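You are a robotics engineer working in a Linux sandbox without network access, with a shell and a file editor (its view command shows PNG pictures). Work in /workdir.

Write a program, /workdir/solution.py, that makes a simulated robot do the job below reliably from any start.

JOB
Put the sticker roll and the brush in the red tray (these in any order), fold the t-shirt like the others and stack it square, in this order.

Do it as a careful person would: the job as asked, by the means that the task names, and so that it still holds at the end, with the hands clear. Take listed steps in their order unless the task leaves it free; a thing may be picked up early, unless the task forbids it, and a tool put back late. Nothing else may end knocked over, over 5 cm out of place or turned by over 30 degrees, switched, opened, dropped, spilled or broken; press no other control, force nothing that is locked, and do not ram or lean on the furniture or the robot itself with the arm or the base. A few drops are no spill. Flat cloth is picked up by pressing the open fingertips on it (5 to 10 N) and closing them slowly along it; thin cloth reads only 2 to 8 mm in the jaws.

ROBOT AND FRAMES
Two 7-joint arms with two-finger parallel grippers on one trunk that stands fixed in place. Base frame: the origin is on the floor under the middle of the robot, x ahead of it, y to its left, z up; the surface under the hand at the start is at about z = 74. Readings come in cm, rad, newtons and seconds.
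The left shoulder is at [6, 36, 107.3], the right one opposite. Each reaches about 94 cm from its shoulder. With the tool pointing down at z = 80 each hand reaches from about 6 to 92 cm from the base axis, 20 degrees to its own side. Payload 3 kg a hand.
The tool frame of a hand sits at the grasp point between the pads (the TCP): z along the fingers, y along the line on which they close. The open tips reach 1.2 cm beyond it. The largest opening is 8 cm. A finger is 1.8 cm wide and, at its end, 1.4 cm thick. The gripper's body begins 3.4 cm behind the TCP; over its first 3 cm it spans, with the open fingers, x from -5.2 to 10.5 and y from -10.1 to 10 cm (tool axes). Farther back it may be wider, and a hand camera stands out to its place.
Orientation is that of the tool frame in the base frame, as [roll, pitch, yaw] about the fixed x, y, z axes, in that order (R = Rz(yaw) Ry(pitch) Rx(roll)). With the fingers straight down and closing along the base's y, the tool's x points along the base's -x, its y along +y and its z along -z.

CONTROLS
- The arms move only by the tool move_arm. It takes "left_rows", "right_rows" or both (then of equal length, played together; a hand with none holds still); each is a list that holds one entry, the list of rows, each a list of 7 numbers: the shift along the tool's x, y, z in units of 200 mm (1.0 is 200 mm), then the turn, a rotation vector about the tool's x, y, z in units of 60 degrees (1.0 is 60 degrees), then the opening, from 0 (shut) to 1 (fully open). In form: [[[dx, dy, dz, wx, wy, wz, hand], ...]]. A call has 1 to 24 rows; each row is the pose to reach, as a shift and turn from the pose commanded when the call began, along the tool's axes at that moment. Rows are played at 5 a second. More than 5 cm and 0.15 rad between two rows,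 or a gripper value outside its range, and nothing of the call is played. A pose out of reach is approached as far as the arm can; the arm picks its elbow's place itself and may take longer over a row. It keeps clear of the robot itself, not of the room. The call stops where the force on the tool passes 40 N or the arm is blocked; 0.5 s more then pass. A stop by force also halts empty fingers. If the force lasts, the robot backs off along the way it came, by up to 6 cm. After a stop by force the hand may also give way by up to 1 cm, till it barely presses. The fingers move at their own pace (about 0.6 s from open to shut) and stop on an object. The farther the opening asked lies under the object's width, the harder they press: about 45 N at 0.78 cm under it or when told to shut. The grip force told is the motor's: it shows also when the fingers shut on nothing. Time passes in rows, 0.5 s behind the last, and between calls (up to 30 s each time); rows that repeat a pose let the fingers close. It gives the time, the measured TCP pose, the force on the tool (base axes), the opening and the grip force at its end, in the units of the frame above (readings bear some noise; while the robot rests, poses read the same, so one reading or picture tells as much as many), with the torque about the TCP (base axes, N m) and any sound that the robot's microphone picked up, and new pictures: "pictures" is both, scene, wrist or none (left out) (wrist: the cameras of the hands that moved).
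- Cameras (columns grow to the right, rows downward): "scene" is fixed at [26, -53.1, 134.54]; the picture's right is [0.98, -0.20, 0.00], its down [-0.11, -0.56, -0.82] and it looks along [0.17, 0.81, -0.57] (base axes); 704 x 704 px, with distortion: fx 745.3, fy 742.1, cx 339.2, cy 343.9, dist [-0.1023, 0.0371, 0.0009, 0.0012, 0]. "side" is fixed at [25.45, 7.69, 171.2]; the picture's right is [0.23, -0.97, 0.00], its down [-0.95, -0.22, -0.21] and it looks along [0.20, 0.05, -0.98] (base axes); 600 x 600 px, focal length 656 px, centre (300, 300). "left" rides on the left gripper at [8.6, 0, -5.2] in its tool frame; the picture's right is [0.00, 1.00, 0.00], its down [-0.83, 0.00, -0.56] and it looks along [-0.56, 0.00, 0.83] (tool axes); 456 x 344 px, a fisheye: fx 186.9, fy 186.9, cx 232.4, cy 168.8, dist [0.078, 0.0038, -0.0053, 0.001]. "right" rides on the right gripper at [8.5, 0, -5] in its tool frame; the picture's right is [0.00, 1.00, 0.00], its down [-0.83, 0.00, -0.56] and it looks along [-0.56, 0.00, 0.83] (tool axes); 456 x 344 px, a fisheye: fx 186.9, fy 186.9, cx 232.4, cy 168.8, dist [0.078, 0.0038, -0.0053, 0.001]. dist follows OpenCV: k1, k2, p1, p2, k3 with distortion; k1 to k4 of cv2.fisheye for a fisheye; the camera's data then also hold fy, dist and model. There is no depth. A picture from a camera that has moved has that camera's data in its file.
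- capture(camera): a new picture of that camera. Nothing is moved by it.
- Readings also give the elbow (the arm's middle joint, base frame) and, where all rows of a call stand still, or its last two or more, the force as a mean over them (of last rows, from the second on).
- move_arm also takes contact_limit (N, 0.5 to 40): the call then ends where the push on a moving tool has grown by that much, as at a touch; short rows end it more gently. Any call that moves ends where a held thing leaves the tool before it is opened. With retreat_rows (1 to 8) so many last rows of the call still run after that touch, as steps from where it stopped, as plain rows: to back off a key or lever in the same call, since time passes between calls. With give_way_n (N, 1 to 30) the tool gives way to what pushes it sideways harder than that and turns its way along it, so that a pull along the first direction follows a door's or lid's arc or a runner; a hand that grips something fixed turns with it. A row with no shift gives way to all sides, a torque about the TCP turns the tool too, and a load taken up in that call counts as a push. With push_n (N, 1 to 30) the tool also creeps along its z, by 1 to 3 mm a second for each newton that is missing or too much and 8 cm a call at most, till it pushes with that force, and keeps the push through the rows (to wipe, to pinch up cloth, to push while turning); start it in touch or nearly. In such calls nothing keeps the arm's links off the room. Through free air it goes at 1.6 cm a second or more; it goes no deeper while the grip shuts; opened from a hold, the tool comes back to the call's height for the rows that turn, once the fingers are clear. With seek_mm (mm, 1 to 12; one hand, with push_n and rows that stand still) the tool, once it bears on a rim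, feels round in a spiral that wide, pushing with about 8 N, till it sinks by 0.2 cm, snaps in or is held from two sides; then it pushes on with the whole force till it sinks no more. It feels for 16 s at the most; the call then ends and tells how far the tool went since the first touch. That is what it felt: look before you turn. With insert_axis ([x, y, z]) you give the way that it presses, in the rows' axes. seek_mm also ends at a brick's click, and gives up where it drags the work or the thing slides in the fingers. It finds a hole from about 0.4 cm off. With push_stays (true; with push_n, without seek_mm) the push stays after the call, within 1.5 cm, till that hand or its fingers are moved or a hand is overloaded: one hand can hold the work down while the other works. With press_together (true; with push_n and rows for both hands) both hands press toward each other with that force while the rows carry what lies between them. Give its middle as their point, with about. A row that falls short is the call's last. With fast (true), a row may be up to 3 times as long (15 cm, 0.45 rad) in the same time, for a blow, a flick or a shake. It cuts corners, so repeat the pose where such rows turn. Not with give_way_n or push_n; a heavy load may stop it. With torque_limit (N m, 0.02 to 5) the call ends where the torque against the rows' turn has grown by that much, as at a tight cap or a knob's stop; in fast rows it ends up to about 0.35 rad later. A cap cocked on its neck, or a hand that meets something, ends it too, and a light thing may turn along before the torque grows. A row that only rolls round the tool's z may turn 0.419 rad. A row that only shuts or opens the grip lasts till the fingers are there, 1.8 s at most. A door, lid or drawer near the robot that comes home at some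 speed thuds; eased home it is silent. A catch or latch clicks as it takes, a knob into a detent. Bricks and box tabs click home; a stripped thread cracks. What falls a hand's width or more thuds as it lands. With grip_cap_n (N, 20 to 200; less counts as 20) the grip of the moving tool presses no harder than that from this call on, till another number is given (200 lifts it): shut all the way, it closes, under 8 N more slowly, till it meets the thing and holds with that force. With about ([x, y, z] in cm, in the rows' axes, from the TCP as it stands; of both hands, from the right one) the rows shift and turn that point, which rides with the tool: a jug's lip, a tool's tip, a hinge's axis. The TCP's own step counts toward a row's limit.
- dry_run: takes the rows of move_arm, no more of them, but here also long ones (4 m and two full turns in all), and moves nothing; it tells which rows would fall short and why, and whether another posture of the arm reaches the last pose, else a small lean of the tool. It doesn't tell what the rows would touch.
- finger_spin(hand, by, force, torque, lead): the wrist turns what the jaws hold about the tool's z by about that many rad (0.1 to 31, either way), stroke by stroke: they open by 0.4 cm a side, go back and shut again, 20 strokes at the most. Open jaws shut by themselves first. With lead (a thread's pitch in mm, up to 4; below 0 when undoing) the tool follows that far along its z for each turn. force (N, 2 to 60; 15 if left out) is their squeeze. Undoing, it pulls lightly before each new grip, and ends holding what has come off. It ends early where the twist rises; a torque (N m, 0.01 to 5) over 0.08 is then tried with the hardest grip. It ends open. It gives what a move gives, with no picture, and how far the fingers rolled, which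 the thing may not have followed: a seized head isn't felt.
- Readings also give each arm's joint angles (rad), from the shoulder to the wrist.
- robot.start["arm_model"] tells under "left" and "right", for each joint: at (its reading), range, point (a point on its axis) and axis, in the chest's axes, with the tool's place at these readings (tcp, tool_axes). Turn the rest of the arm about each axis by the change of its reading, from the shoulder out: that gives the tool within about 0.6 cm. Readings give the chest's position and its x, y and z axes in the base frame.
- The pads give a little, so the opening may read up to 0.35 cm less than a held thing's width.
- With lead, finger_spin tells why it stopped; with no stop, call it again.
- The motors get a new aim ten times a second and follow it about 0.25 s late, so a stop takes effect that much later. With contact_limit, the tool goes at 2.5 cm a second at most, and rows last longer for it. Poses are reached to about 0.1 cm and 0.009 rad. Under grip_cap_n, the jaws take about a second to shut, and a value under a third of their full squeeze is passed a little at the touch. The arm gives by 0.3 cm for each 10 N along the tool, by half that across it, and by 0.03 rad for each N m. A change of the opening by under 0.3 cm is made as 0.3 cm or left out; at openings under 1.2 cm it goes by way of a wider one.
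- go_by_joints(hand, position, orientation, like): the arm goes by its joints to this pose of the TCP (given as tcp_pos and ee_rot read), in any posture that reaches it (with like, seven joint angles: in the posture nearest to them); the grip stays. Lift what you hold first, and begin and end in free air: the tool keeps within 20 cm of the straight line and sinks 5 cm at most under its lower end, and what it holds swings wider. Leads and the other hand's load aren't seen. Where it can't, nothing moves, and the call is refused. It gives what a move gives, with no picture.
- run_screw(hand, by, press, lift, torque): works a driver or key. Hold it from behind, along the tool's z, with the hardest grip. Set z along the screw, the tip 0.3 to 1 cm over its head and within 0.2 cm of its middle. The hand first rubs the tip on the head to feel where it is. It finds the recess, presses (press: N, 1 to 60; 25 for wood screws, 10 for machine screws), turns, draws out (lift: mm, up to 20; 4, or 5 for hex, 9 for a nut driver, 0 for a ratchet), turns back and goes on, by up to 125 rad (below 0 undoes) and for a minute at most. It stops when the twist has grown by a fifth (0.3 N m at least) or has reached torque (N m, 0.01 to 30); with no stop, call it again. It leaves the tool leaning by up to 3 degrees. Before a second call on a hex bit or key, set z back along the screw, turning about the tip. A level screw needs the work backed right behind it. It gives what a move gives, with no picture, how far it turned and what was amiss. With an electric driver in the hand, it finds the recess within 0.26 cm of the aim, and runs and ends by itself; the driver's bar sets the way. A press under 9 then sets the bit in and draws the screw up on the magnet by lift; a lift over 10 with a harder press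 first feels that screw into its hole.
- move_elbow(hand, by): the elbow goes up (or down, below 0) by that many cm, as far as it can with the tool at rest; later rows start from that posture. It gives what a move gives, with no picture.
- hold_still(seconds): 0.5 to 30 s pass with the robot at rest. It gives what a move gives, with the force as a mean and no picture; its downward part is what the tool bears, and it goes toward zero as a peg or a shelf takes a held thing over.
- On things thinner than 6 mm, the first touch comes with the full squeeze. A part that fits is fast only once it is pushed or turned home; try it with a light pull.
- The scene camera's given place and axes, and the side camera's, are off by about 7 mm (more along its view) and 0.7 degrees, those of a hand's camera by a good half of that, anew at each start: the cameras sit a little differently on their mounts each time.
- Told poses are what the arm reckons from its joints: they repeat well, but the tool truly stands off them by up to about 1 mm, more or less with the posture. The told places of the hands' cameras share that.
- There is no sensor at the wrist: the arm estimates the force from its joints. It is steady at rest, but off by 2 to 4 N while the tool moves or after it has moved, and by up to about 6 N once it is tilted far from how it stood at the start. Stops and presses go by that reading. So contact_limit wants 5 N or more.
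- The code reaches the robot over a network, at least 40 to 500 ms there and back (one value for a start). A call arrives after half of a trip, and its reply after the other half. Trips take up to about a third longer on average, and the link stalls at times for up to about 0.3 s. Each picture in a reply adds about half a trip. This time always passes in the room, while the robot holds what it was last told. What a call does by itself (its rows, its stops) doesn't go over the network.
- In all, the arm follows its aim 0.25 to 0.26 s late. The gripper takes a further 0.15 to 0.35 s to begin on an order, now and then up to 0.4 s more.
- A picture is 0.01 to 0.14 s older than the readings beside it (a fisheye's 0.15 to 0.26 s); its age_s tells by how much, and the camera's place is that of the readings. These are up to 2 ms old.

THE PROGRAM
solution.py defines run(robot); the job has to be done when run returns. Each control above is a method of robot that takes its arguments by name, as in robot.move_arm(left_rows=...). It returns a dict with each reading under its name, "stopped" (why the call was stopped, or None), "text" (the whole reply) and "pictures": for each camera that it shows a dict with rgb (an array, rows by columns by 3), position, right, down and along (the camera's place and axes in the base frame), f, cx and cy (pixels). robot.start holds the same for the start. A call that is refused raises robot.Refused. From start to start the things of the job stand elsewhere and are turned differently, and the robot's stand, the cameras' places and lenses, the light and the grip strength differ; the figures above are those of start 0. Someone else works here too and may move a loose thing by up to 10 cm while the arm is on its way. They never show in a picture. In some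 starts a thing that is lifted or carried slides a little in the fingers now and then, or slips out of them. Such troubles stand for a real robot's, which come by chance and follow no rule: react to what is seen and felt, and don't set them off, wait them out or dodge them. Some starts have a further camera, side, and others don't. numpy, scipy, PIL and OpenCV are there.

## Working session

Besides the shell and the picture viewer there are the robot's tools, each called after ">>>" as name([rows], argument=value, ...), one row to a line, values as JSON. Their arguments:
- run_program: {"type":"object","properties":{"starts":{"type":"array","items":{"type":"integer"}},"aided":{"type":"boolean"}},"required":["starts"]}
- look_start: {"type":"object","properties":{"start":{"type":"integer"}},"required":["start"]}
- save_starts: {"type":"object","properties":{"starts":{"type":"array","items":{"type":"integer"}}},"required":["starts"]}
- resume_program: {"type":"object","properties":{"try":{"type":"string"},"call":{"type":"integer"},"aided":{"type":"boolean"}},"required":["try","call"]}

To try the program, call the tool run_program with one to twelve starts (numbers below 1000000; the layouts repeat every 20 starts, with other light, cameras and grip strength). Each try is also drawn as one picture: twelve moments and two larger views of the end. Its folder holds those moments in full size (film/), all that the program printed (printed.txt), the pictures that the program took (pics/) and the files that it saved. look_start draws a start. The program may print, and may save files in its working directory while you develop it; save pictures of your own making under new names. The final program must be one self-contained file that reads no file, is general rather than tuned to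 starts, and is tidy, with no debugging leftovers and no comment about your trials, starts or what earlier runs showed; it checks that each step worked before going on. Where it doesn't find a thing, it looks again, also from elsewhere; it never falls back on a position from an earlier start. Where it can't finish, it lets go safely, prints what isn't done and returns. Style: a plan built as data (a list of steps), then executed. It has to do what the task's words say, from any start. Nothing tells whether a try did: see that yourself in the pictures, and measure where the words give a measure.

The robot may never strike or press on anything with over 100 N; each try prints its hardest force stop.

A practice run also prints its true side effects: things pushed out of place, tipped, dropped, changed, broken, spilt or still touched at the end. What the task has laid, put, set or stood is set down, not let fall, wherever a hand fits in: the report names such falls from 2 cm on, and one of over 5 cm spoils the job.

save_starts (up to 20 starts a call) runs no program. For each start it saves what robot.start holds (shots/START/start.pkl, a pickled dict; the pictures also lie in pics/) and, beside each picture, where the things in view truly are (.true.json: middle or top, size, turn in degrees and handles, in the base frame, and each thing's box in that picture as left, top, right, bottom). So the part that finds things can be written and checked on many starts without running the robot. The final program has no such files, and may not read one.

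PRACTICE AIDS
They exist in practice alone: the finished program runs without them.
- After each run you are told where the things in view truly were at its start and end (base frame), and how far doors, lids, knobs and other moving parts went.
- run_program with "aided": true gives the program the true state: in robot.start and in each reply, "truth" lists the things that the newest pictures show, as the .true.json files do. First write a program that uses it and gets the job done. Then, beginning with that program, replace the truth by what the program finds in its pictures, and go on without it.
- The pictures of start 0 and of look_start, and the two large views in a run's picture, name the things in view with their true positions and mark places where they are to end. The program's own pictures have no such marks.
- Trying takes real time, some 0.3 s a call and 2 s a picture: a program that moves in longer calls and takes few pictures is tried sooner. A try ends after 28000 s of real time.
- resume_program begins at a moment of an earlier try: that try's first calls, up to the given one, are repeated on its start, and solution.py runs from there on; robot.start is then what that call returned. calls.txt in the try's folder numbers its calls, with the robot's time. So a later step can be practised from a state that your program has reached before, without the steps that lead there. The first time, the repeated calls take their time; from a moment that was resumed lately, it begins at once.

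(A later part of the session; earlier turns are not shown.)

>>> run_program(starts=[60,61,63,70,65,72,74,69,66,68,73,77])

```text
start 60: the program ran to its end; ended at 257 s after 128 calls; force stops 0; side effects: none; picture: runs/012_start60/film.png
truly, at the start (base frame, cm): sticker roll middle [52.0, 18.7, 75.5], turned 73.0 degrees; red tray top [38.0, 28.0, 74.4], turned 90.0 degrees; brush middle [54.4, 41.1, 75.2], turned -155.0 degrees; teal t-shirt middle [55.9, -8.0, 74.2], its own corners (two of the hem, then the upper outer ends) [[29.9, -26.2, 74.2], [29.9, 10.2, 74.3], [68.6, 19.5, 74.3], [68.6, -35.5, 74.3]], the middle of its top edge [78.3, -8.0, 74.2], 100% lying open; red tray middle [38.0, 28.0, 75.5], turned -90.0 degrees
truly, at the end (base frame, cm): sticker roll middle [38.1, 32.1, 75.9], turned 53.0 degrees; red tray top [38.0, 28.0, 74.4], turned 90.0 degrees; brush middle [38.0, 25.1, 75.6], turned 180.0 degrees; teal t-shirt middle [42.2, -48.5, 79.7], its own corners (two of the hem, then the upper outer ends) [[52.2, -39.6, 79.9], [53.1, -54.5, 79.1], [47.6, -45.0, 80.5], [45.9, -51.6, 78.7]], the middle of its top edge [53.9, -48.3, 78.3], 25% lying open; red tray middle [38.0, 28.0, 75.5], turned -90.0 degrees; folded teal t-shirt middle [42.2, -47.8, 77.1], turned -90.0 degrees; folded teal t-shirt middle [43.5, -47.6, 75.0], turned -92.0 degrees
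layout 0 {'LIFT': 8, 'TRAIL': 10}
touch 75.2; touch 75.2; folded [46.8 -8.7] 0.0 [24.5 21.3]
folded [52.1 -8.7] 180.0 [25.7 22.5]
pile [ 42.5 -48.1] 0.0 [23.2 20.7]
over [1.6 0.1] [1.4 0.9] print [-4.6 -1.3] 6.4
over [ 1.6 -0. ] [1.3 1. ] print [-4.4 -0.9] 1.7
over [ 1.6 -0. ] [1.4 1. ] print [-4.4 -0.5] 1.1
Done

start 61: the program ran to its end; ended at 216 s after 113 calls; force stops 0; side effects: none; picture: runs/012_start61/film.png
truly, at the start (base frame, cm): sticker roll middle [58.7, 4.5, 75.5], turned 97.0 degrees; red tray top [43.0, 13.0, 74.4], turned 90.0 degrees; brush middle [59.5, 21.5, 75.2], turned -55.0 degrees; teal t-shirt middle [60.9, -23.0, 74.2], its own corners (two of the hem, then the upper outer ends) [[34.9, -41.2, 74.2], [34.9, -4.8, 74.3], [73.6, 4.5, 74.3], [73.6, -50.5, 74.3]], the middle of its top edge [83.3, -23.0, 74.2], 100% lying open; red tray middle [43.0, 13.0, 75.5], turned -90.0 degrees; folded teal t-shirt middle [48.6, -61.2, 77.1], turned -97.0 degrees
truly, at the end (base frame, cm): sticker roll middle [43.1, 16.8, 75.9], turned 77.0 degrees; red tray top [43.0, 13.0, 74.4], turned 90.0 degrees; brush middle [43.3, 10.3, 75.6], turned 0.0 degrees; teal t-shirt middle [47.8, -61.7, 79.3], its own corners (two of the hem, then the upper outer ends) [[60.6, -56.7, 78.6], [57.8, -71.7, 78.9], [54.0, -60.6, 79.8], [48.9, -66.6, 78.7]], the middle of its top edge [60.3, -63.5, 78.2], 28% lying open; red tray middle [43.0, 13.0, 75.5], turned -90.0 degrees; folded teal t-shirt middle [48.6, -61.2, 77.1], turned -98.0 degrees; folded teal t-shirt middle [49.5, -61.6, 75.0], turned -100.0 degrees
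layout 1 {'TRAIL': 8}
touch 75.2; touch 75.2; folded [ 51.9 -16.1] 2.3 [24.8 21.4]
folded [ 57.1 -16.4] 187.0 [25.4 23.9]
pile [ 48.5 -61.3] -7.5 [23.  20.7]
over [1.8 0.7] [1.2 1.9] print [-4.4 -0.3] -1.9
Done

start 63: the program ran to its end; ended at 284 s after 138 calls; force stops 0; side effects: none; picture: runs/012_start63/film.png
truly, at the start (base frame, cm): sticker roll middle [58.1, 15.0, 75.5], turned 82.0 degrees; red tray top [43.0, 18.0, 74.4], turned 90.0 degrees; brush middle [74.8, 15.4, 75.2], turned -83.0 degrees; teal t-shirt middle [60.9, -18.0, 74.2], its own corners (two of the hem, then the upper outer ends) [[34.9, -36.2, 74.2], [34.9, 0.2, 74.3], [73.6, 9.5, 74.3], [73.6, -45.4, 74.3]], the middle of its top edge [83.3, -18.0, 74.2], 100% lying open; red tray middle [43.0, 18.0, 75.5], turned -90.0 degrees; folded teal t-shirt middle [46.4, -50.5, 77.1], turned -92.0 degrees; box lid middle [91.0, 34.0, 84.2], turned -86.0 degrees; folded teal t-shirt middle [47.3, -50.4, 75.0], turned -94.0 degrees
truly, at the end (base frame, cm): sticker roll middle [43.1, 22.1, 75.9], turned 62.0 degrees; red tray top [43.0, 18.0, 74.4], turned 90.0 degrees; brush middle [42.9, 14.8, 75.6], turned -1.0 degrees; teal t-shirt middle [46.2, -51.0, 79.9], its own corners (two of the hem, then the upper outer ends) [[58.1, -43.6, 79.6], [57.6, -55.0, 78.6], [48.1, -46.1, 79.6], [50.0, -55.4, 79.2]], the middle of its top edge [57.6, -48.9, 80.4], 22% lying open; red tray middle [43.0, 18.0, 75.5], turned -90.0 degrees; folded teal t-shirt middle [46.4, -50.5, 77.1], turned -92.0 degrees; folded teal t-shirt middle [47.3, -50.4, 75.0], turned -94.0 degrees
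layout 3 {'TRAIL': 10}
SHORT 22.1 None travel [('l', [73.0, 16.0, 93.0], [76.0, 16.0, 94.0])]
SHORT 37.0 stopped in row 6 (left hand): the held thing left the tool; the commanded pose is now the measured one reach [('l', [67.0, 13.0, 80.0], [45.0, 15.0, 80.0])]
SHORT 46.5 None travel [('l', [72.0, 13.0, 93.0], [76.0, 16.0, 94.0])]
touch 75.1; touch 75.2; folded [ 52.2 -15.6] 3.5 [24.7 21. ]
folded [ 57.9 -14.4] 184.1 [25.2 21.9]
pile [ 46.3 -50.5] -1.5 [23.2 20.7]
over [ 2.1 -0.4] [0.7 0.3] print [-4.4 -1.2] 15.0
over [ 1.5 -0.4] [0.7 0.3] print [-4.8 -1.2] 6.4
over [ 1.5 -0.4] [0.6 0.3] print [-4.8 -0.8] 3.6
Done

start 70: the program ran to its end; ended at 243 s after 127 calls; force stops 0; side effects: none; picture: runs/012_start70/film.png
truly, at the start (base frame, cm): sticker roll middle [42.2, 23.0, 75.5], turned 29.0 degrees; red tray top [48.8, 38.5, 74.4], turned 79.0 degrees; brush middle [63.7, 34.6, 75.2], turned 157.0 degrees; teal t-shirt middle [60.9, -8.0, 74.2], its own corners (two of the hem, then the upper outer ends) [[34.9, -26.2, 74.2], [34.9, 10.2, 74.3], [73.6, 19.5, 74.3], [73.6, -35.5, 74.3]], the middle of its top edge [83.3, -8.0, 74.2], 100% lying open; red tray middle [48.8, 38.5, 75.5], turned -101.0 degrees
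truly, at the end (base frame, cm): red tray top [48.8, 38.5, 74.4], turned 79.0 degrees; brush middle [48.3, 35.4, 75.6], turned 169.0 degrees; teal t-shirt middle [56.5, -51.1, 79.2], its own corners (two of the hem, then the upper outer ends) [[69.5, -46.0, 78.4], [67.5, -61.4, 76.5], [61.4, -46.9, 79.3], [60.6, -53.8, 78.7]], the middle of its top edge [67.4, -53.5, 79.0], 27% lying open; red tray middle [48.8, 38.5, 75.5], turned -101.0 degrees; folded teal t-shirt middle [56.4, -49.7, 77.1], turned -91.0 degrees; folded teal t-shirt middle [57.8, -49.6, 75.0], turned -93.0 degrees
layout 10 {'LIFT': 6, 'TRAIL': 11, 'RUN_IN': 13}
touch 75.2; touch 75.2; folded [53.  -7.9] -2.5 [25.9 21.9]
folded [58.1 -7.7] 180.0 [25.  23.3]
pile [ 56.9 -50. ] 0.0 [23.2 20.8]
over [ 1.9 -0.4] [2.6 2.9] print [-5.6 -1.3] -14.3
over [ 1.8 -0.4] [1.9 2.7] print [-5.5 -0.5] -5.8
over [ 1.8 -0.2] [1.9 2.7] print [-5.4 -0.1] -4.7
Done

start 65: the program ran to its end; ended at 238 s after 118 calls; force stops 0; side effects: none; picture: runs/012_start65/film.png
truly, at the start (base frame, cm): sticker roll middle [65.5, 8.5, 75.5], turned -83.0 degrees; red tray top [38.0, 13.0, 74.4], turned 90.0 degrees; brush middle [53.2, 7.6, 75.2], turned 74.0 degrees; teal t-shirt middle [55.9, -23.0, 74.2], its own corners (two of the hem, then the upper outer ends) [[29.9, -41.2, 74.2], [29.9, -4.8, 74.3], [68.6, 4.5, 74.3], [68.6, -50.4, 74.3]], the middle of its top edge [78.3, -23.0, 74.2], 100% lying open; red tray middle [38.0, 13.0, 75.5], turned -90.0 degrees; box lid middle [86.0, 29.0, 84.2], turned -86.0 degrees
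truly, at the end (base frame, cm): sticker roll middle [37.7, 15.8, 75.9], turned -89.0 degrees; red tray top [38.0, 13.0, 74.4], turned 90.0 degrees; brush middle [37.5, 9.9, 75.6], turned -180.0 degrees; teal t-shirt middle [47.4, -65.3, 79.2], its own corners (two of the hem, then the upper outer ends) [[58.5, -55.2, 78.6], [59.8, -74.1, 78.6], [50.4, -59.2, 79.5], [50.9, -70.5, 78.7]], the middle of its top edge [60.0, -63.8, 78.0], 29% lying open; red tray middle [38.0, 13.0, 75.5], turned -90.0 degrees; folded teal t-shirt middle [47.8, -64.8, 77.1], turned -84.0 degrees; folded teal t-shirt middle [49.1, -63.8, 75.0], turned -86.0 degrees
layout 5 {'LIFT': 13, 'CLIMB': 13, 'TRAIL': 9, 'RUN_IN': 12}
touch 75.4; touch 75.2; folded [ 50.7 -15.4] 0.0 [25.8 21.2]
folded [ 55.3 -14.9] 180.0 [25.5 23.5]
pile [ 47.8 -64.9] 6.5 [23.3 20.9]
over [1.9 1.5] [1.1 1.3] print [-4.5  0.1] -0.5
Done

start 72: the program ran to its end; ended at 268 s after 141 calls; force stops 0; side effects: none; picture: runs/012_start72/film.png
truly, at the start (base frame, cm): sticker roll middle [51.2, 10.7, 75.5], turned 172.0 degrees; red tray top [33.0, 13.0, 74.4], turned 90.0 degrees; brush middle [46.0, 20.5, 75.2], turned -118.0 degrees; teal t-shirt middle [50.9, -23.0, 74.2], its own corners (two of the hem, then the upper outer ends) [[24.9, -41.2, 74.2], [24.9, -4.8, 74.3], [63.6, 4.5, 74.3], [63.6, -50.5, 74.3]], the middle of its top edge [73.3, -23.0, 74.2], 100% lying open; box lid middle [81.0, 29.0, 84.2], turned -86.0 degrees; red tray middle [33.0, 13.0, 75.5], turned -90.0 degrees; shoe box middle [81.0, 29.0, 79.8], turned -86.0 degrees
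truly, at the end (base frame, cm): sticker roll middle [33.0, 15.5, 75.9], turned 150.0 degrees; red tray top [33.0, 13.0, 74.4], turned 90.0 degrees; brush middle [33.0, 10.0, 75.6], turned 0.0 degrees; teal t-shirt middle [41.7, -64.5, 79.2], its own corners (two of the hem, then the upper outer ends) [[53.2, -55.8, 79.0], [55.3, -72.7, 78.5], [44.8, -59.0, 79.6], [46.2, -70.0, 78.9]], the middle of its top edge [53.9, -64.4, 78.8], 28% lying open; red tray middle [33.0, 13.0, 75.5], turned -90.0 degrees; folded teal t-shirt middle [41.8, -63.8, 77.1], turned -89.0 degrees; folded teal t-shirt middle [42.7, -63.4, 75.0], turned -91.0 degrees; box lid middle [81.0, 29.0, 84.2], turned -86.0 degrees; shoe box middle [81.0, 29.0, 79.8], turned -86.0 degrees
layout 12 {'LIFT': 9, 'CLIMB': 9, 'TRAIL': 8}
touch 75.2; touch 75.2; SHORT 78.7 stopped in row 9 (left hand): the arm was blocked (forearm on something outside); the commanded pose is now the measured one travel [('r', [54.0, -24.0, 109.0], [55.0, -23.0, 110.0]), ('l', [42.0, 27.0, 98.0], [42.0, 28.0, 98.0])]
Could not fold the left side in: the arm was stopped (stopped in row 9 (left hand): the arm was blocked (forearm on something outside); the commanded pose is now the measured one)
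folded [ 51.  -14.9] 0.0 [25.5 21.2]
folded [ 56.6 -15.7] 180.0 [25.7 24.2]
pile [ 41.8 -64. ] 1.7 [23.2 20.8]
over [2.1 2. ] [0.7 1.6] print [-4.8 -1.3] 0.0
over [1.9 2. ] [0.7 1.3] print [-4.8 -0.6] -0.4
over [1.9 2. ] [0.8 1.2] print [-4.9 -0.6] -0.6
Done

start 74: the program ran to its end; ended at 258 s after 135 calls; force stops 0; side effects: none; picture: runs/012_start74/film.png
truly, at the start (base frame, cm): sticker roll middle [62.6, 15.5, 75.5], turned -146.0 degrees; red tray top [36.5, 17.7, 74.4], turned 2.0 degrees; brush middle [52.8, 9.6, 75.2], turned 4.0 degrees; teal t-shirt middle [50.9, -23.0, 74.2], its own corners (two of the hem, then the upper outer ends) [[24.9, -41.2, 74.2], [24.9, -4.8, 74.3], [63.6, 4.5, 74.3], [63.6, -50.4, 74.3]], the middle of its top edge [73.3, -23.0, 74.2], 100% lying open; red tray middle [36.5, 17.7, 75.5], turned -178.0 degrees; box lid middle [81.0, 29.0, 84.2], turned -86.0 degrees; shoe box middle [81.0, 29.0, 79.8], turned -86.0 degrees
truly, at the end (base frame, cm): sticker roll middle [38.8, 17.6, 75.9], turned -134.0 degrees; red tray top [36.5, 17.7, 74.4], turned 2.0 degrees; brush middle [33.3, 17.4, 75.6], turned -89.0 degrees; teal t-shirt middle [44.3, -64.4, 79.6], its own corners (two of the hem, then the upper outer ends) [[57.1, -55.8, 78.0], [55.4, -69.0, 79.1], [48.0, -60.4, 80.6], [47.5, -67.6, 78.9]], the middle of its top edge [55.7, -62.0, 78.5], 25% lying open; red tray middle [36.5, 17.7, 75.5], turned -178.0 degrees; folded teal t-shirt middle [44.5, -64.2, 77.1], turned -93.0 degrees; folded teal t-shirt middle [45.5, -64.2, 75.0], turned -96.0 degrees; box lid middle [81.0, 29.0, 84.2], turned -86.0 degrees; shoe box middle [81.0, 29.0, 79.8], turned -86.0 degrees
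layout 14 {'LIFT': 8, 'TRAIL': 10, 'PUSH': 3}
touch 75.6; touch 75.3; folded [ 50.7 -13.8] 0.0 [25.  20.7]
folded [ 56. -14.] 181.6 [25.5 22.3]
pile [ 44.5 -64.4] -2.9 [23.1 20.7]
over [2.1 0.4] [ 0.4 -0.2] print [-4.6  0.4] 4.6
over [2.  0.6] [ 0.5 -0.3] print [-4.8  0.8] 4.8
over [2.1 0.4] [ 0.6 -0.2] print [-4.9  0.6] 4.9
Done

start 69: the program ran to its end; ended at 270 s after 136 calls; force stops 0; side effects: none; picture: runs/012_start69/film.png
truly, at the start (base frame, cm): sticker roll middle [36.0, 33.6, 75.5], turned 97.0 degrees; red tray top [33.0, 18.0, 74.4], turned 90.0 degrees; brush middle [56.0, 21.8, 75.2], turned 162.0 degrees; teal t-shirt middle [50.9, -18.0, 74.2], its own corners (two of the hem, then the upper outer ends) [[24.9, -36.2, 74.2], [24.9, 0.2, 74.3], [63.6, 9.5, 74.3], [63.6, -45.5, 74.3]], the middle of its top edge [73.3, -18.0, 74.2], 100% lying open; box lid middle [81.0, 34.0, 84.2], turned -86.0 degrees; red tray middle [33.0, 18.0, 75.5], turned -90.0 degrees; shoe box middle [81.0, 34.0, 79.8], turned -86.0 degrees
truly, at the end (base frame, cm): sticker roll middle [33.1, 20.7, 75.9], turned 76.0 degrees; red tray top [33.0, 18.0, 74.4], turned 90.0 degrees; brush middle [33.2, 15.0, 75.6], turned 180.0 degrees; teal t-shirt middle [37.4, -58.5, 79.3], its own corners (two of the hem, then the upper outer ends) [[50.3, -54.4, 79.2], [50.0, -66.4, 79.7], [40.2, -52.9, 79.5], [40.3, -64.9, 79.1]], the middle of its top edge [48.8, -57.2, 80.3], 27% lying open; red tray middle [33.0, 18.0, 75.5], turned -90.0 degrees; folded teal t-shirt middle [37.5, -57.9, 77.1], turned -83.0 degrees; folded teal t-shirt middle [39.0, -56.9, 75.0], turned -85.0 degrees; box lid middle [81.0, 34.0, 84.2], turned -86.0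 degrees; shoe box middle [81.0, 34.0, 79.8], turned -86.0 degrees
layout 9 {'TRAIL': 8, 'PUSH': 3}
touch 75.2; touch 75.3; folded [ 50.7 -14.6] 0.0 [25.  21.5]
folded [ 54.6 -13.9] 185.2 [25.1 23.6]
pile [ 37.9 -58.1] 8.3 [23.2 20.9]
over [2.3 0.5] [1.4 1.9] print [-5.4  0.8] -4.9
over [2.4 0.4] [1.3 1.8] print [-5.4  0.8] -3.8
over [2.4 0.4] [1.4 1.8] print [-5.4  0.9] -4.3
Done

start 66: the program ran to its end; ended at 194 s after 103 calls; force stops 0; side effects: none; picture: runs/012_start66/film.png
truly, at the start (base frame, cm): sticker roll middle [53.6, 15.4, 75.5], turned 80.0 degrees; red tray top [38.0, 28.0, 74.4], turned 90.0 degrees; brush middle [62.7, 35.1, 75.2], turned -139.0 degrees; teal t-shirt middle [55.9, -8.0, 74.2], its own corners (two of the hem, then the upper outer ends) [[29.9, -26.2, 74.2], [29.9, 10.2, 74.3], [68.6, 19.5, 74.3], [68.6, -35.4, 74.3]], the middle of its top edge [78.3, -8.0, 74.2], 100% lying open; red tray middle [38.0, 28.0, 75.5], turned -90.0 degrees
truly, at the end (base frame, cm): sticker roll middle [38.1, 31.9, 75.9], turned 59.0 degrees; red tray top [38.0, 28.0, 74.4], turned 90.0 degrees; brush middle [38.1, 24.9, 75.6], turned -179.0 degrees; teal t-shirt middle [43.6, -44.3, 79.7], its own corners (two of the hem, then the upper outer ends) [[56.1, -39.1, 79.0], [55.5, -48.4, 78.6], [45.6, -36.9, 79.8], [45.2, -50.0, 80.5]], the middle of its top edge [55.8, -43.5, 78.2], 26% lying open; red tray middle [38.0, 28.0, 75.5], turned -90.0 degrees; folded teal t-shirt middle [44.1, -44.3, 77.1], turned -89.0 degrees; folded teal t-shirt middle [45.0, -43.9, 75.0], turned -91.0 degrees
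layout 6 {'FLIP2': False, 'TRAIL': 8}
touch 75.2; touch 75.3; folded [47.7 -7.4] -4.7 [25.6 20.8]
pile [ 44.2 -44.4] 0.9 [23.  20.8]
over [2.1 0.3] [1.  0.2] print [-4.7 -0.2] 1.9
Done

start 68: the program ran to its end; ended at 233 s after 108 calls; force stops 0; side effects: none; picture: runs/012_start68/film.png
truly, at the start (base frame, cm): sticker roll middle [64.2, 17.0, 75.5], turned 45.0 degrees; red tray top [43.0, 18.0, 74.4], turned 90.0 degrees; brush middle [65.8, 30.6, 75.2], turned -131.0 degrees; teal t-shirt middle [60.9, -18.0, 74.2], its own corners (two of the hem, then the upper outer ends) [[34.9, -36.2, 74.2], [34.9, 0.2, 74.3], [73.6, 9.5, 74.3], [73.6, -45.4, 74.3]], the middle of its top edge [83.3, -18.0, 74.2], 100% lying open; red tray middle [43.0, 18.0, 75.5], turned -90.0 degrees; box lid middle [91.0, 34.0, 84.2], turned -86.0 degrees; shoe box middle [91.0, 34.0, 79.8], turned -86.0 degrees
truly, at the end (base frame, cm): sticker roll middle [43.0, 21.9, 75.9], turned 25.0 degrees; red tray top [43.0, 18.0, 74.4], turned 90.0 degrees; brush middle [42.9, 15.0, 75.6], turned -180.0 degrees; teal t-shirt middle [51.8, -58.6, 79.4], its own corners (two of the hem, then the upper outer ends) [[65.0, -55.9, 79.0], [65.2, -62.0, 79.1], [51.8, -52.3, 79.5], [54.3, -63.1, 79.0]], the middle of its top edge [63.3, -59.0, 80.6], 25% lying open; red tray middle [43.0, 18.0, 75.5], turned -90.0 degrees; folded teal t-shirt middle [53.6, -58.3, 77.1], turned -87.0 degrees; folded teal t-shirt middle [54.6, -57.6, 75.0], turned -89.0 degrees
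layout 8 {'FLIP2': False, 'LIFT': 13, 'CLIMB': 13, 'TRAIL': 6}
touch 75.2; touch 75.2; folded [ 53.2 -15. ] -0.0 [25.2 21. ]
pile [ 53.4 -58.4] 3.5 [23.1 20.9]
over [0.9 0.4] [ 1.7 -0.1] print [-6.4  1.3] -3.4
over [1.  0.3] [ 1.7 -0.2] print [-6.4  0.3] -1.6
Done

start 73: the program ran to its end; ended at 236 s after 121 calls; force stops 0; side effects: none; picture: runs/012_start73/film.png
truly, at the start (base frame, cm): sticker roll middle [49.3, 17.7, 75.5], turned 119.0 degrees; red tray top [33.0, 23.0, 74.4], turned 90.0 degrees; brush middle [49.7, 35.6, 75.2], turned 87.0 degrees; teal t-shirt middle [50.9, -13.0, 74.2], its own corners (two of the hem, then the upper outer ends) [[24.9, -31.2, 74.2], [24.9, 5.2, 74.3], [63.6, 14.5, 74.3], [63.6, -40.5, 74.3]], the middle of its top edge [73.3, -13.0, 74.2], 100% lying open; box lid middle [81.0, 39.0, 84.2], turned -86.0 degrees; shoe box middle [81.0, 39.0, 79.8], turned -86.0 degrees; red tray middle [33.0, 23.0, 75.5], turned -90.0 degrees
truly, at the end (base frame, cm): sticker roll middle [33.3, 26.2, 75.9], turned 100.0 degrees; red tray top [33.0, 23.0, 74.4], turned 90.0 degrees; brush middle [33.4, 20.1, 75.6], turned 180.0 degrees; teal t-shirt middle [45.8, -57.6, 79.5], its own corners (two of the hem, then the upper outer ends) [[57.3, -52.1, 79.8], [59.6, -63.1, 79.1], [48.1, -52.8, 79.4], [48.4, -60.8, 78.6]], the middle of its top edge [56.9, -56.1, 78.9], 25% lying open; red tray middle [33.0, 23.0, 75.5], turned -90.0 degrees; folded teal t-shirt middle [46.4, -56.7, 77.1], turned -81.0 degrees; folded teal t-shirt middle [47.6, -55.5, 75.0], turned -83.0 degrees; box lid middle [81.0, 39.0, 84.2], turned -86.0 degrees
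layout 13 {'FLIP2': False, 'LIFT': 9, 'TRAIL': 10}
touch 75.1; touch 75.4; folded [ 49.7 -14.1] 2.5 [24.9 21.1]
pile [ 46.4 -56.8] 9.5 [23.2 20.8]
over [ 2.2 -0.3] [0.5 1.7] print [-5. -1.] -2.4
over [ 1.8 -0.4] [0.6 1.8] print [-5.3 -0.6] -2.7
over [ 1.7 -0.3] [0.6 1.8] print [-5.4 -0.5] -3.0
Done

start 77: the program ran to its end; ended at 271 s after 125 calls; force stops 0; side effects: none; picture: runs/012_start77/film.png
truly, at the start (base frame, cm): sticker roll middle [60.1, 15.3, 75.5], turned 63.0 degrees; red tray top [43.0, 23.0, 74.4], turned 90.0 degrees; brush middle [62.5, 25.3, 75.2], turned 26.0 degrees; teal t-shirt middle [60.9, -13.0, 74.2], its own corners (two of the hem, then the upper outer ends) [[34.9, -31.2, 74.2], [34.9, 5.2, 74.3], [73.6, 14.5, 74.3], [73.6, -40.5, 74.3]], the middle of its top edge [83.3, -13.0, 74.2], 100% lying open; red tray middle [43.0, 23.0, 75.5], turned -90.0 degrees; box lid middle [91.0, 39.0, 84.2], turned -86.0 degrees
truly, at the end (base frame, cm): sticker roll middle [43.1, 20.3, 75.9], turned 43.0 degrees; red tray top [43.0, 23.0, 74.4], turned 90.0 degrees; brush middle [43.1, 26.1, 75.6], turned 1.0 degrees; teal t-shirt middle [56.4, -56.2, 79.3], its own corners (two of the hem, then the upper outer ends) [[65.6, -47.1, 78.8], [70.0, -58.3, 78.8], [60.1, -51.6, 79.3], [60.9, -58.9, 78.7]], the middle of its top edge [67.7, -52.1, 79.5], 27% lying open; red tray middle [43.0, 23.0, 75.5], turned -90.0 degrees; folded teal t-shirt middle [56.0, -56.1, 77.1], turned -68.0 degrees; folded teal t-shirt middle [57.8, -55.0, 75.0], turned -69.0 degrees
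layout 17 {'TRAIL': 7, 'RUN_IN': 14, 'PUSH': 3}
touch 75.2; touch 75.2; folded [ 52.4 -13.7] 3.0 [25.  21.1]
folded [ 56.7 -13. ] 184.2 [24.8 23.1]
pile [ 57.1 -56. ] 24.4 [23.3 20.9]
over [1.5 0.6] [1.  1.2] print [-5.2  0.4] -2.4
over [1.5 0.6] [1.  1.3] print [-5.2  0.5] -2.2
over [1.5 0.6] [1.  1.3] print [-5.2  0.4] -2.2
Done
```

```bash
cd /workdir; python3 dev/show.py 012 4 380 square_up#-1:17
```

```text
Traceback (most recent call last):
  File "/workdir/dev/show.py", line 25, in <module>
    sheet(ims,'/workdir/v/a.jpg',per*len(pats),h,names)
    ~~~~~^^^^^^^^^^^^^^^^^^^^^^^^^^^^^^^^^^^^^^^^^^^^^^
  File "/workdir/dev/view.py", line 22, in sheet
    H = max(i.shape[0] for i in ims); W = max(i.shape[1] for i in ims); rows = -(-len(ims) // cols)
ValueError: max() iterable argument is empty
```

View /workdir/v/a.jpg

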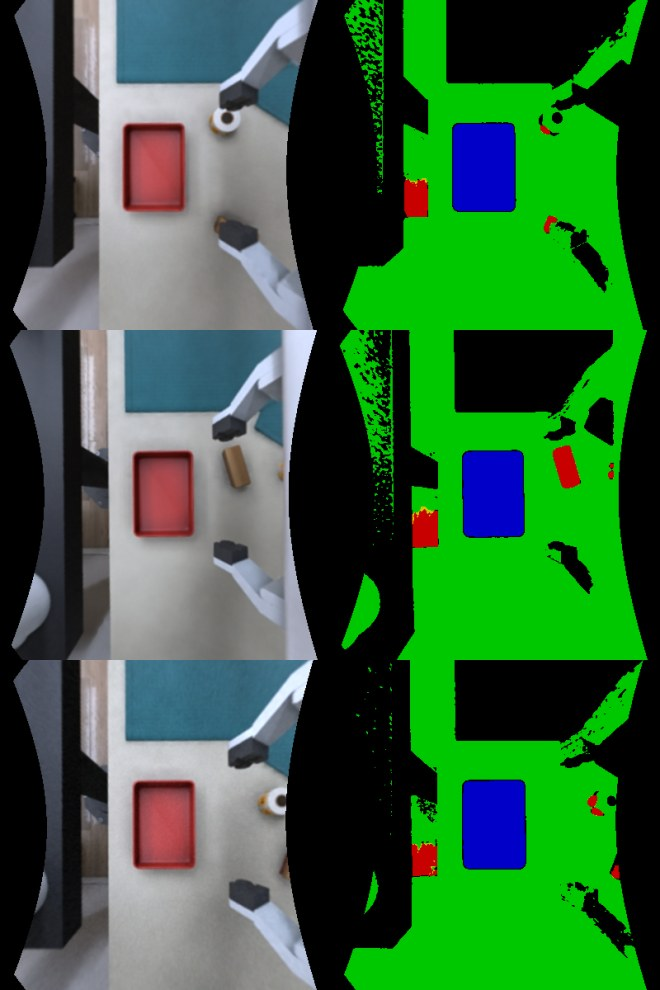

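```bash
cd /workdir; ls runs/012_start60 | tr '\n' ' '; python3 dev/show.py 012 4 380 see_stack#-1:17
```

```text
calls.txt film film.png log.pickle p01_survey.pkl p02_survey.pkl p03_survey.pkl p04_survey.pkl p05_survey.pkl p06_survey.pkl p07_locate.pkl p08_locate.pkl p09_pick_up.pkl p10_locate.pkl p11_locate.pkl p12_locate.pkl p13_locate.pkl p14_pick_up.pkl p15_locate.pkl p16_locate.pkl p17_fold_side.pkl p18_fold_side.pkl p19_bring_within_reach.pkl p20_fold_in_half.pkl p21_turn_over.pkl p22_stack.pkl p23_see_pile.pkl p24_watch.pkl p25_watch.pkl p26_watch.pkl p27_see_stack.pkl p28_see_stack.pkl p29_see_stack.pkl pics printed.txt solution.py 
```

View /workdir/v/a.jpg

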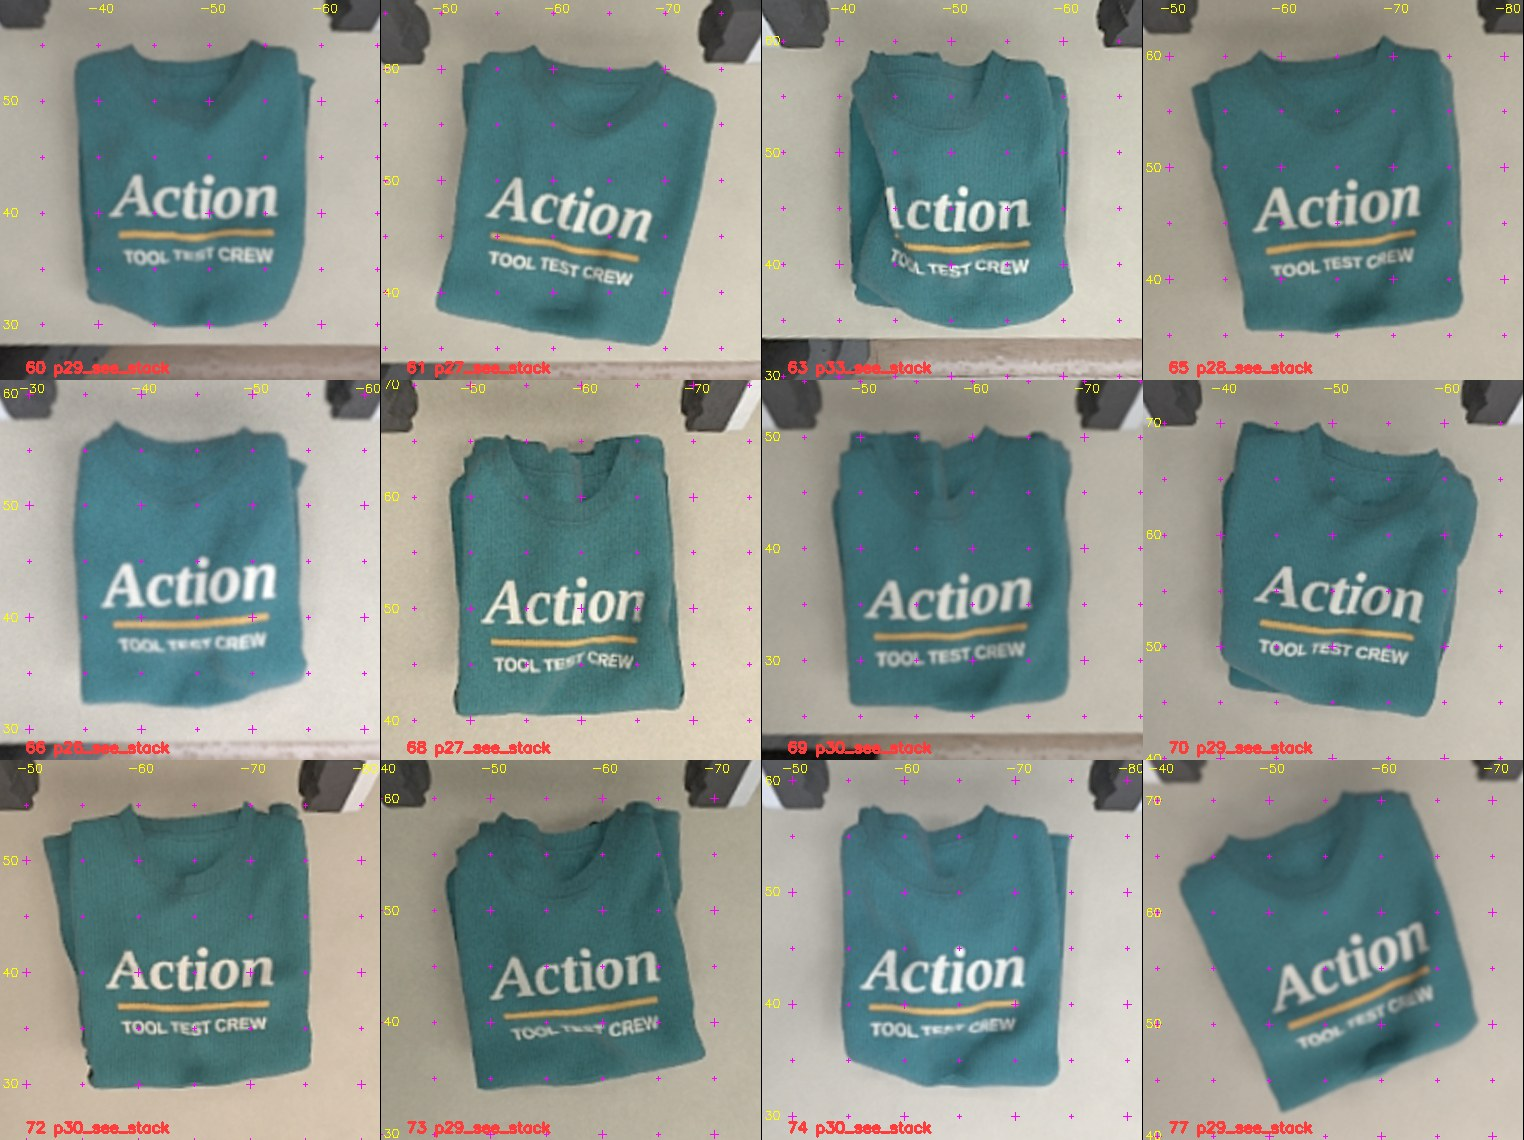

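```bash
cd /workdir; python3 dev/show.py 012:60,61,63,65,69,70,72,74,77 3 260 turn_over#0:17,stack#0:17
```

```text
(no output)
```

View /workdir/v/a.jpg

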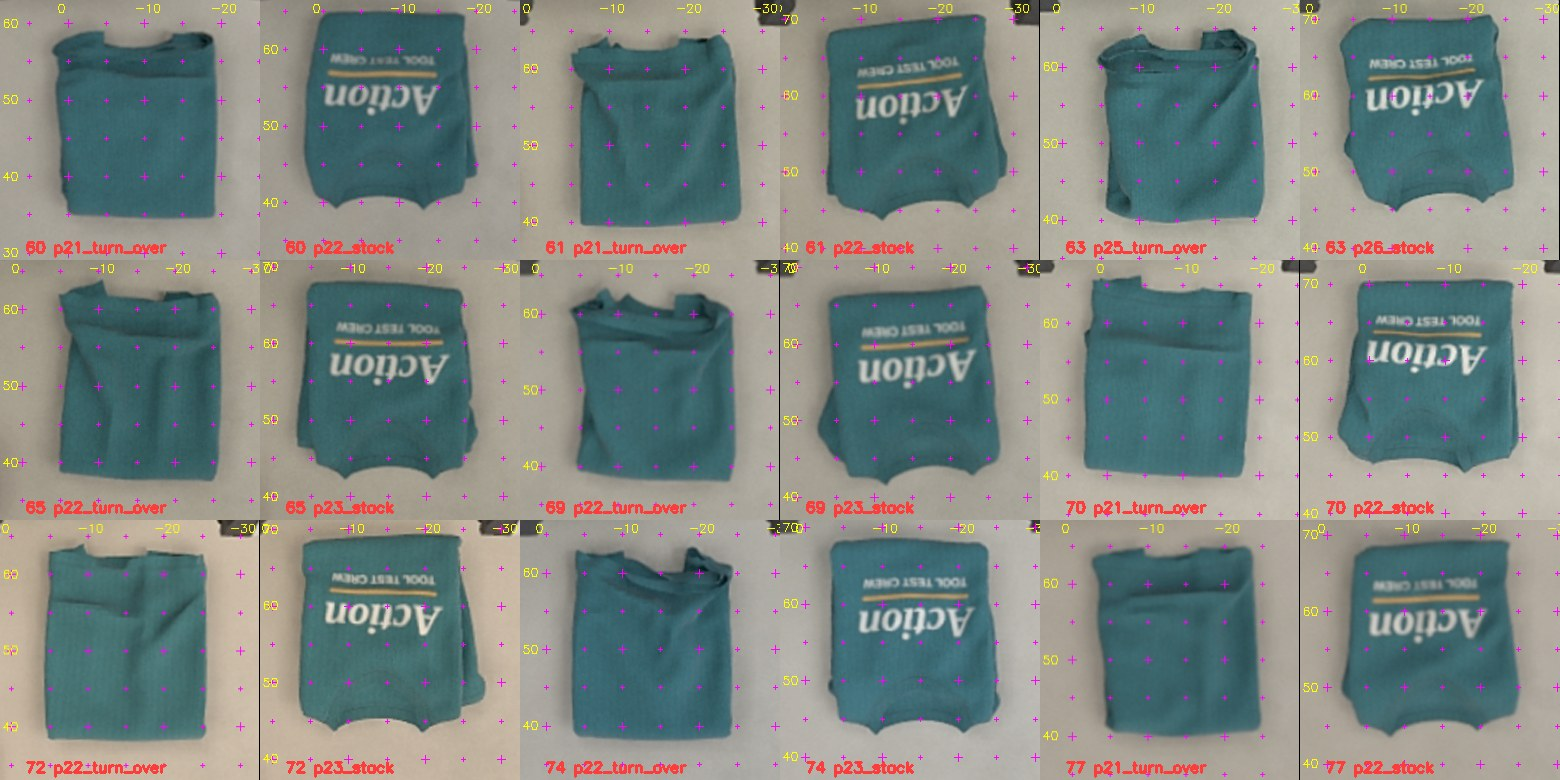

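View /workdir/runs/012_start61/film.png

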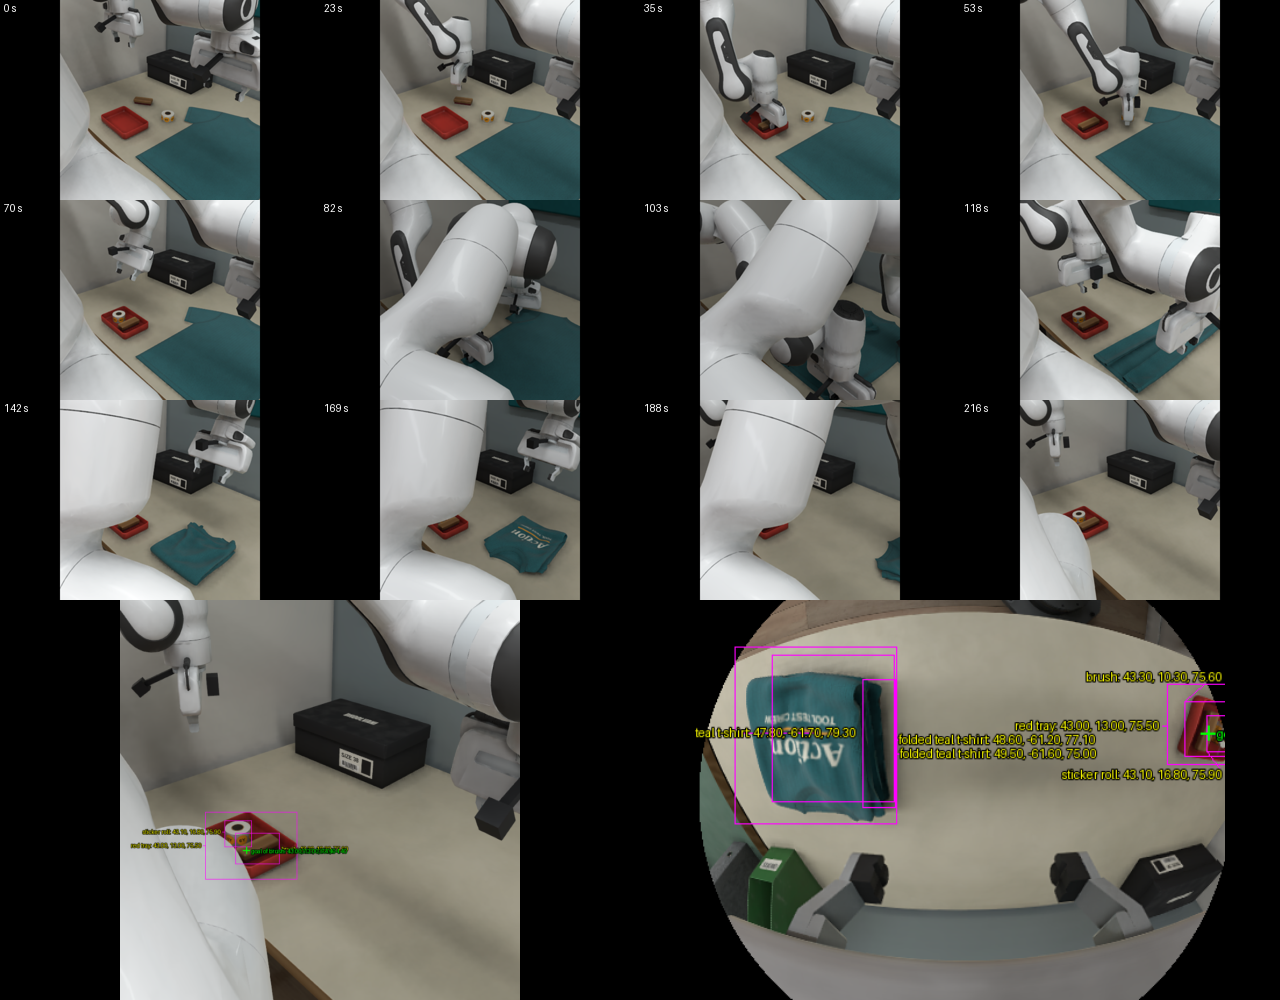

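```bash
cd /workdir; python3 dev/show.py 012:61,63,69,74,68,73,66,70 2 250 watch#0:raw,watch#1:raw,watch#2:raw; ls dev; for r in runs/00*; do echo $r $(head -c 300 $r/printed.txt | head -2 | cut -c1-150); done | head -70
```

```text
base.py
cloth.py
cloth2.py
dbg.py
e1.py
e2.py
e3.py
e4.py
e4b.py
e5.py
e6.py
e7.py
e8.py
e9.py
fake.py
fake2.py
grid.py
hook.py
kin.py
multi.py
show.py
sig.py
sigs.py
t_vis.py
var.py
view.py
vis.py
runs/002_start0 t=3.6 | l [50.03, 15.12, 109.98] F[-0.8, 0.7, -2.9] w8.00 g0 | r [50.01, -54.95, 107.96] F[-1.7, 1.0, 0.8] w8.00 g0 time_s: 3.6
runs/003_start13 t=1.8 | l [39.96, 34.97, 105.0] F[-1.0, -0.4, 0.8] w8.00 g0 | r [60.91, -13.05, 112.02] F[-3.1, -1.1, -1.1] w8.00 g0 t=7.5 | l [27.43, -29.68, 90.21] F[-0.8, -0.7, -1.0] w8.00 g0 | r [62.13, -37.56, 89.99] F[-2.4, -0.6, 0.7] w8.00 g0
runs/004_start12 near t=7.6 | l [27.44, -39.12, 75.58] F[0.4, 2.0, -0.8] w2.63 g0 | r [61.0, -46.99, 75.61] F[-0.5, -0.6, 0.7] w2.63 g0 pressed t=9.0 | l [27.5, -39.23, 75.45] F[-1.2, 3.8, 8.4] w2.63 g0 | r [61.03, -47.0, 75.47] F[-1.9, -0.3, 7.5] w2.63 g0
runs/004_start13 near t=8.2 | l [27.46, -29.22, 75.65] F[-0.5, -1.0, -0.2] w2.60 g0 | r [59.18, -35.88, 75.65] F[-2.1, 0.7, 1.8] w2.60 g0 pressed t=10.0 | l [27.45, -29.32, 75.49] F[-0.8, 1.5, 6.5] w2.61 g0 | r [59.13, -35.87, 75.48] F[-2.4, -0.3, 6.8] w2.60 g0
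runs/004_start15 near t=7.4 | l [27.54, -35.28, 75.62] F[1.3, -0.2, -0.5] w3.11 g0 | r [58.66, -41.65, 75.59] F[-0.7, -0.1, 1.7] w3.11 g0 pressed t=8.9 | l [27.55, -35.32, 75.46] F[1.8, 1.9, 7.4] w3.15 g1 | r [58.71, -41.65, 75.48] F[-2.2, 0.5, 7.4] w3.11 g0
runs/005_start12 {'stopped': None, 'text': 'every row is in reach', 'every row is in reach': '', 'truth': [{'name': 'sticker roll', 'centre': [51.1, 10.7, 75.5], 'size
runs/006_start12 pile [ 41.8 -63.5] 1.0 [22.5 20.2] shirt [ 25.5 -22.1] -0.0 17.7
runs/006_start13 pile [ 46.5 -56.3] 8.5 [23.1 20.8] shirt [ 25.1 -12.2] -0.4 18.1
runs/006_start17 pile [ 57. -55.9] 24.0 [23. 20.6] shirt [ 34.8 -12.8] -0.0 18.0
runs/006_start19 pile [ 39.2 -52.9] 10.4 [23.5 21.1] shirt [ 24.8 -13. ] 0.1 18.2
runs/006_start2 pile [ 51.3 -65.9] -7.5 [23.1 20.8] shirt [ 34.3 -22.5] -0.6 18.1
runs/006_start7 pile [ 52.5 -56.3] 26.6 [23.5 21.1] shirt [ 29.7 -13.4] 0.4 18.3
runs/007_start10 (26.5, 8, 88) 6.9 None [26.69, -3.86, 89.34] [26.49, -19.93, 89.07] [0.583, 0.035, 0.504, 2.567, -0.033, 0.543, -0.442] [-0.286, -1.379, 1.393, 3.035, 1.379, 1.396, -1.744] [10.7, 28.08, 138.6] [-21.2, -19.49, 114.
runs/008_start0 held 0.36 0.27 one 0.0 0.0 [0.1 0.7] -0.5 9.8
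runs/008_start1 pile top (0, 0) 78.17999999999999 pile top (-9, 0) 77.98
runs/008_start10 held 0.26 0.35 one 0 0.0 [-0.1 0.6] -0.7 10.3
runs/008_start14 held 0.44 0.41 one 4.1 11.3 [ 3.1 11.1] -3.1 11.4
runs/008_start15 held 0.26 0.41 one 3.2 8.9 [2.5 8.9] -3.2 9.9
runs/008_start16 held 0.24 0.42 one 0 8.5 [-0.6 7.3] -0.7 11.6
runs/008_start18 held 0.24 0.4 one 0 8.5 [-0.9 7.7] -0.7 10.5
runs/008_start3 held 0.0 0.2 one 0 4.2 [0.9 1.9] -3.9 13.9
runs/008_start4 pile top (0, 0) 77.89 pile top (-9, 0) 77.92999999999999
runs/008_start5 held 0.22 0.29 one 3.2 8.9 [2.3 8.8] -1.9 10.7
runs/008_start6 held 0.37 0.36 one 0.0 0.0 [-0.1 0.8] -0.4 10.0
runs/008_start8 held 0.36 0.28 one 0 3.8 [-0.7 3.1] -1.4 10.5
runs/009_start0 pinch r z75.52 w0.34 l z75.53 w0.36; held 0.36 0.34 pinch r z75.47 w0.32 l z75.54 w0.38; held 0.38 0.32
runs/009_start1 pinch r z75.44 w0.49 l z75.46 w0.35; held 0.36 0.47 pinch r z75.43 w0.41 l z75.47 w0.38; held 0.37 0.4
runs/009_start10 pinch r z75.69 w0.38 l z75.53 w0.41; held 0.41 0.36 pinch r z75.45 w0.28 l z75.59 w0.33; held 0.32 0.25
runs/009_start11 pinch r z75.47 w0.42 l z75.47 w0.38; held 0.38 0.38 pinch r z75.46 w0.38 l z75.47 w0.38; held 0.38 0.38
runs/009_start13 pinch r z75.47 w0.36 l z75.48 w0.47; held 0.46 0.34 pinch r z75.51 w0.33 l z75.55 w0.30; held 0.3 0.33
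runs/009_start15 pinch r z75.46 w0.41 l z75.47 w0.44; held 0.41 0.41 pinch r z75.43 w0.48 l z75.44 w0.44; held 0.41 0.26
runs/009_start17 pinch r z75.58 w0.33 l z75.52 w0.26; held 0.26 0.33 pinch r z75.49 w0.30 l z75.54 w0.36; held 0.36 0.3
runs/009_start19 pinch r z75.43 w0.40 l z75.44 w0.38; held 0.38 0.38 pinch r z75.47 w0.42 l z75.45 w0.53; held 0.53 0.42
runs/009_start2 pinch r z75.48 w0.36 l z75.48 w0.40; held 0.4 0.36 pinch r z75.50 w0.50 l z75.47 w0.36; held 0.36 0.43
runs/009_start3 pinch r z75.43 w0.36 l z75.48 w0.39; held 0.37 0.36 pinch r z75.41 w0.39 l z75.47 w0.48; held 0.48 0.39
runs/009_start6 pinch r z75.58 w0.39 l z75.41 w0.39; held 0.39 0.39 pinch r z75.49 w0.37 l z75.41 w0.37; held 0.37 0.36
runs/009_start8 pinch r z75.54 w0.34 l z75.45 w0.37; held 0.37 0.35 pinch r z75.53 w0.49 l z75.46 w0.31; held 0.31 0.46
```

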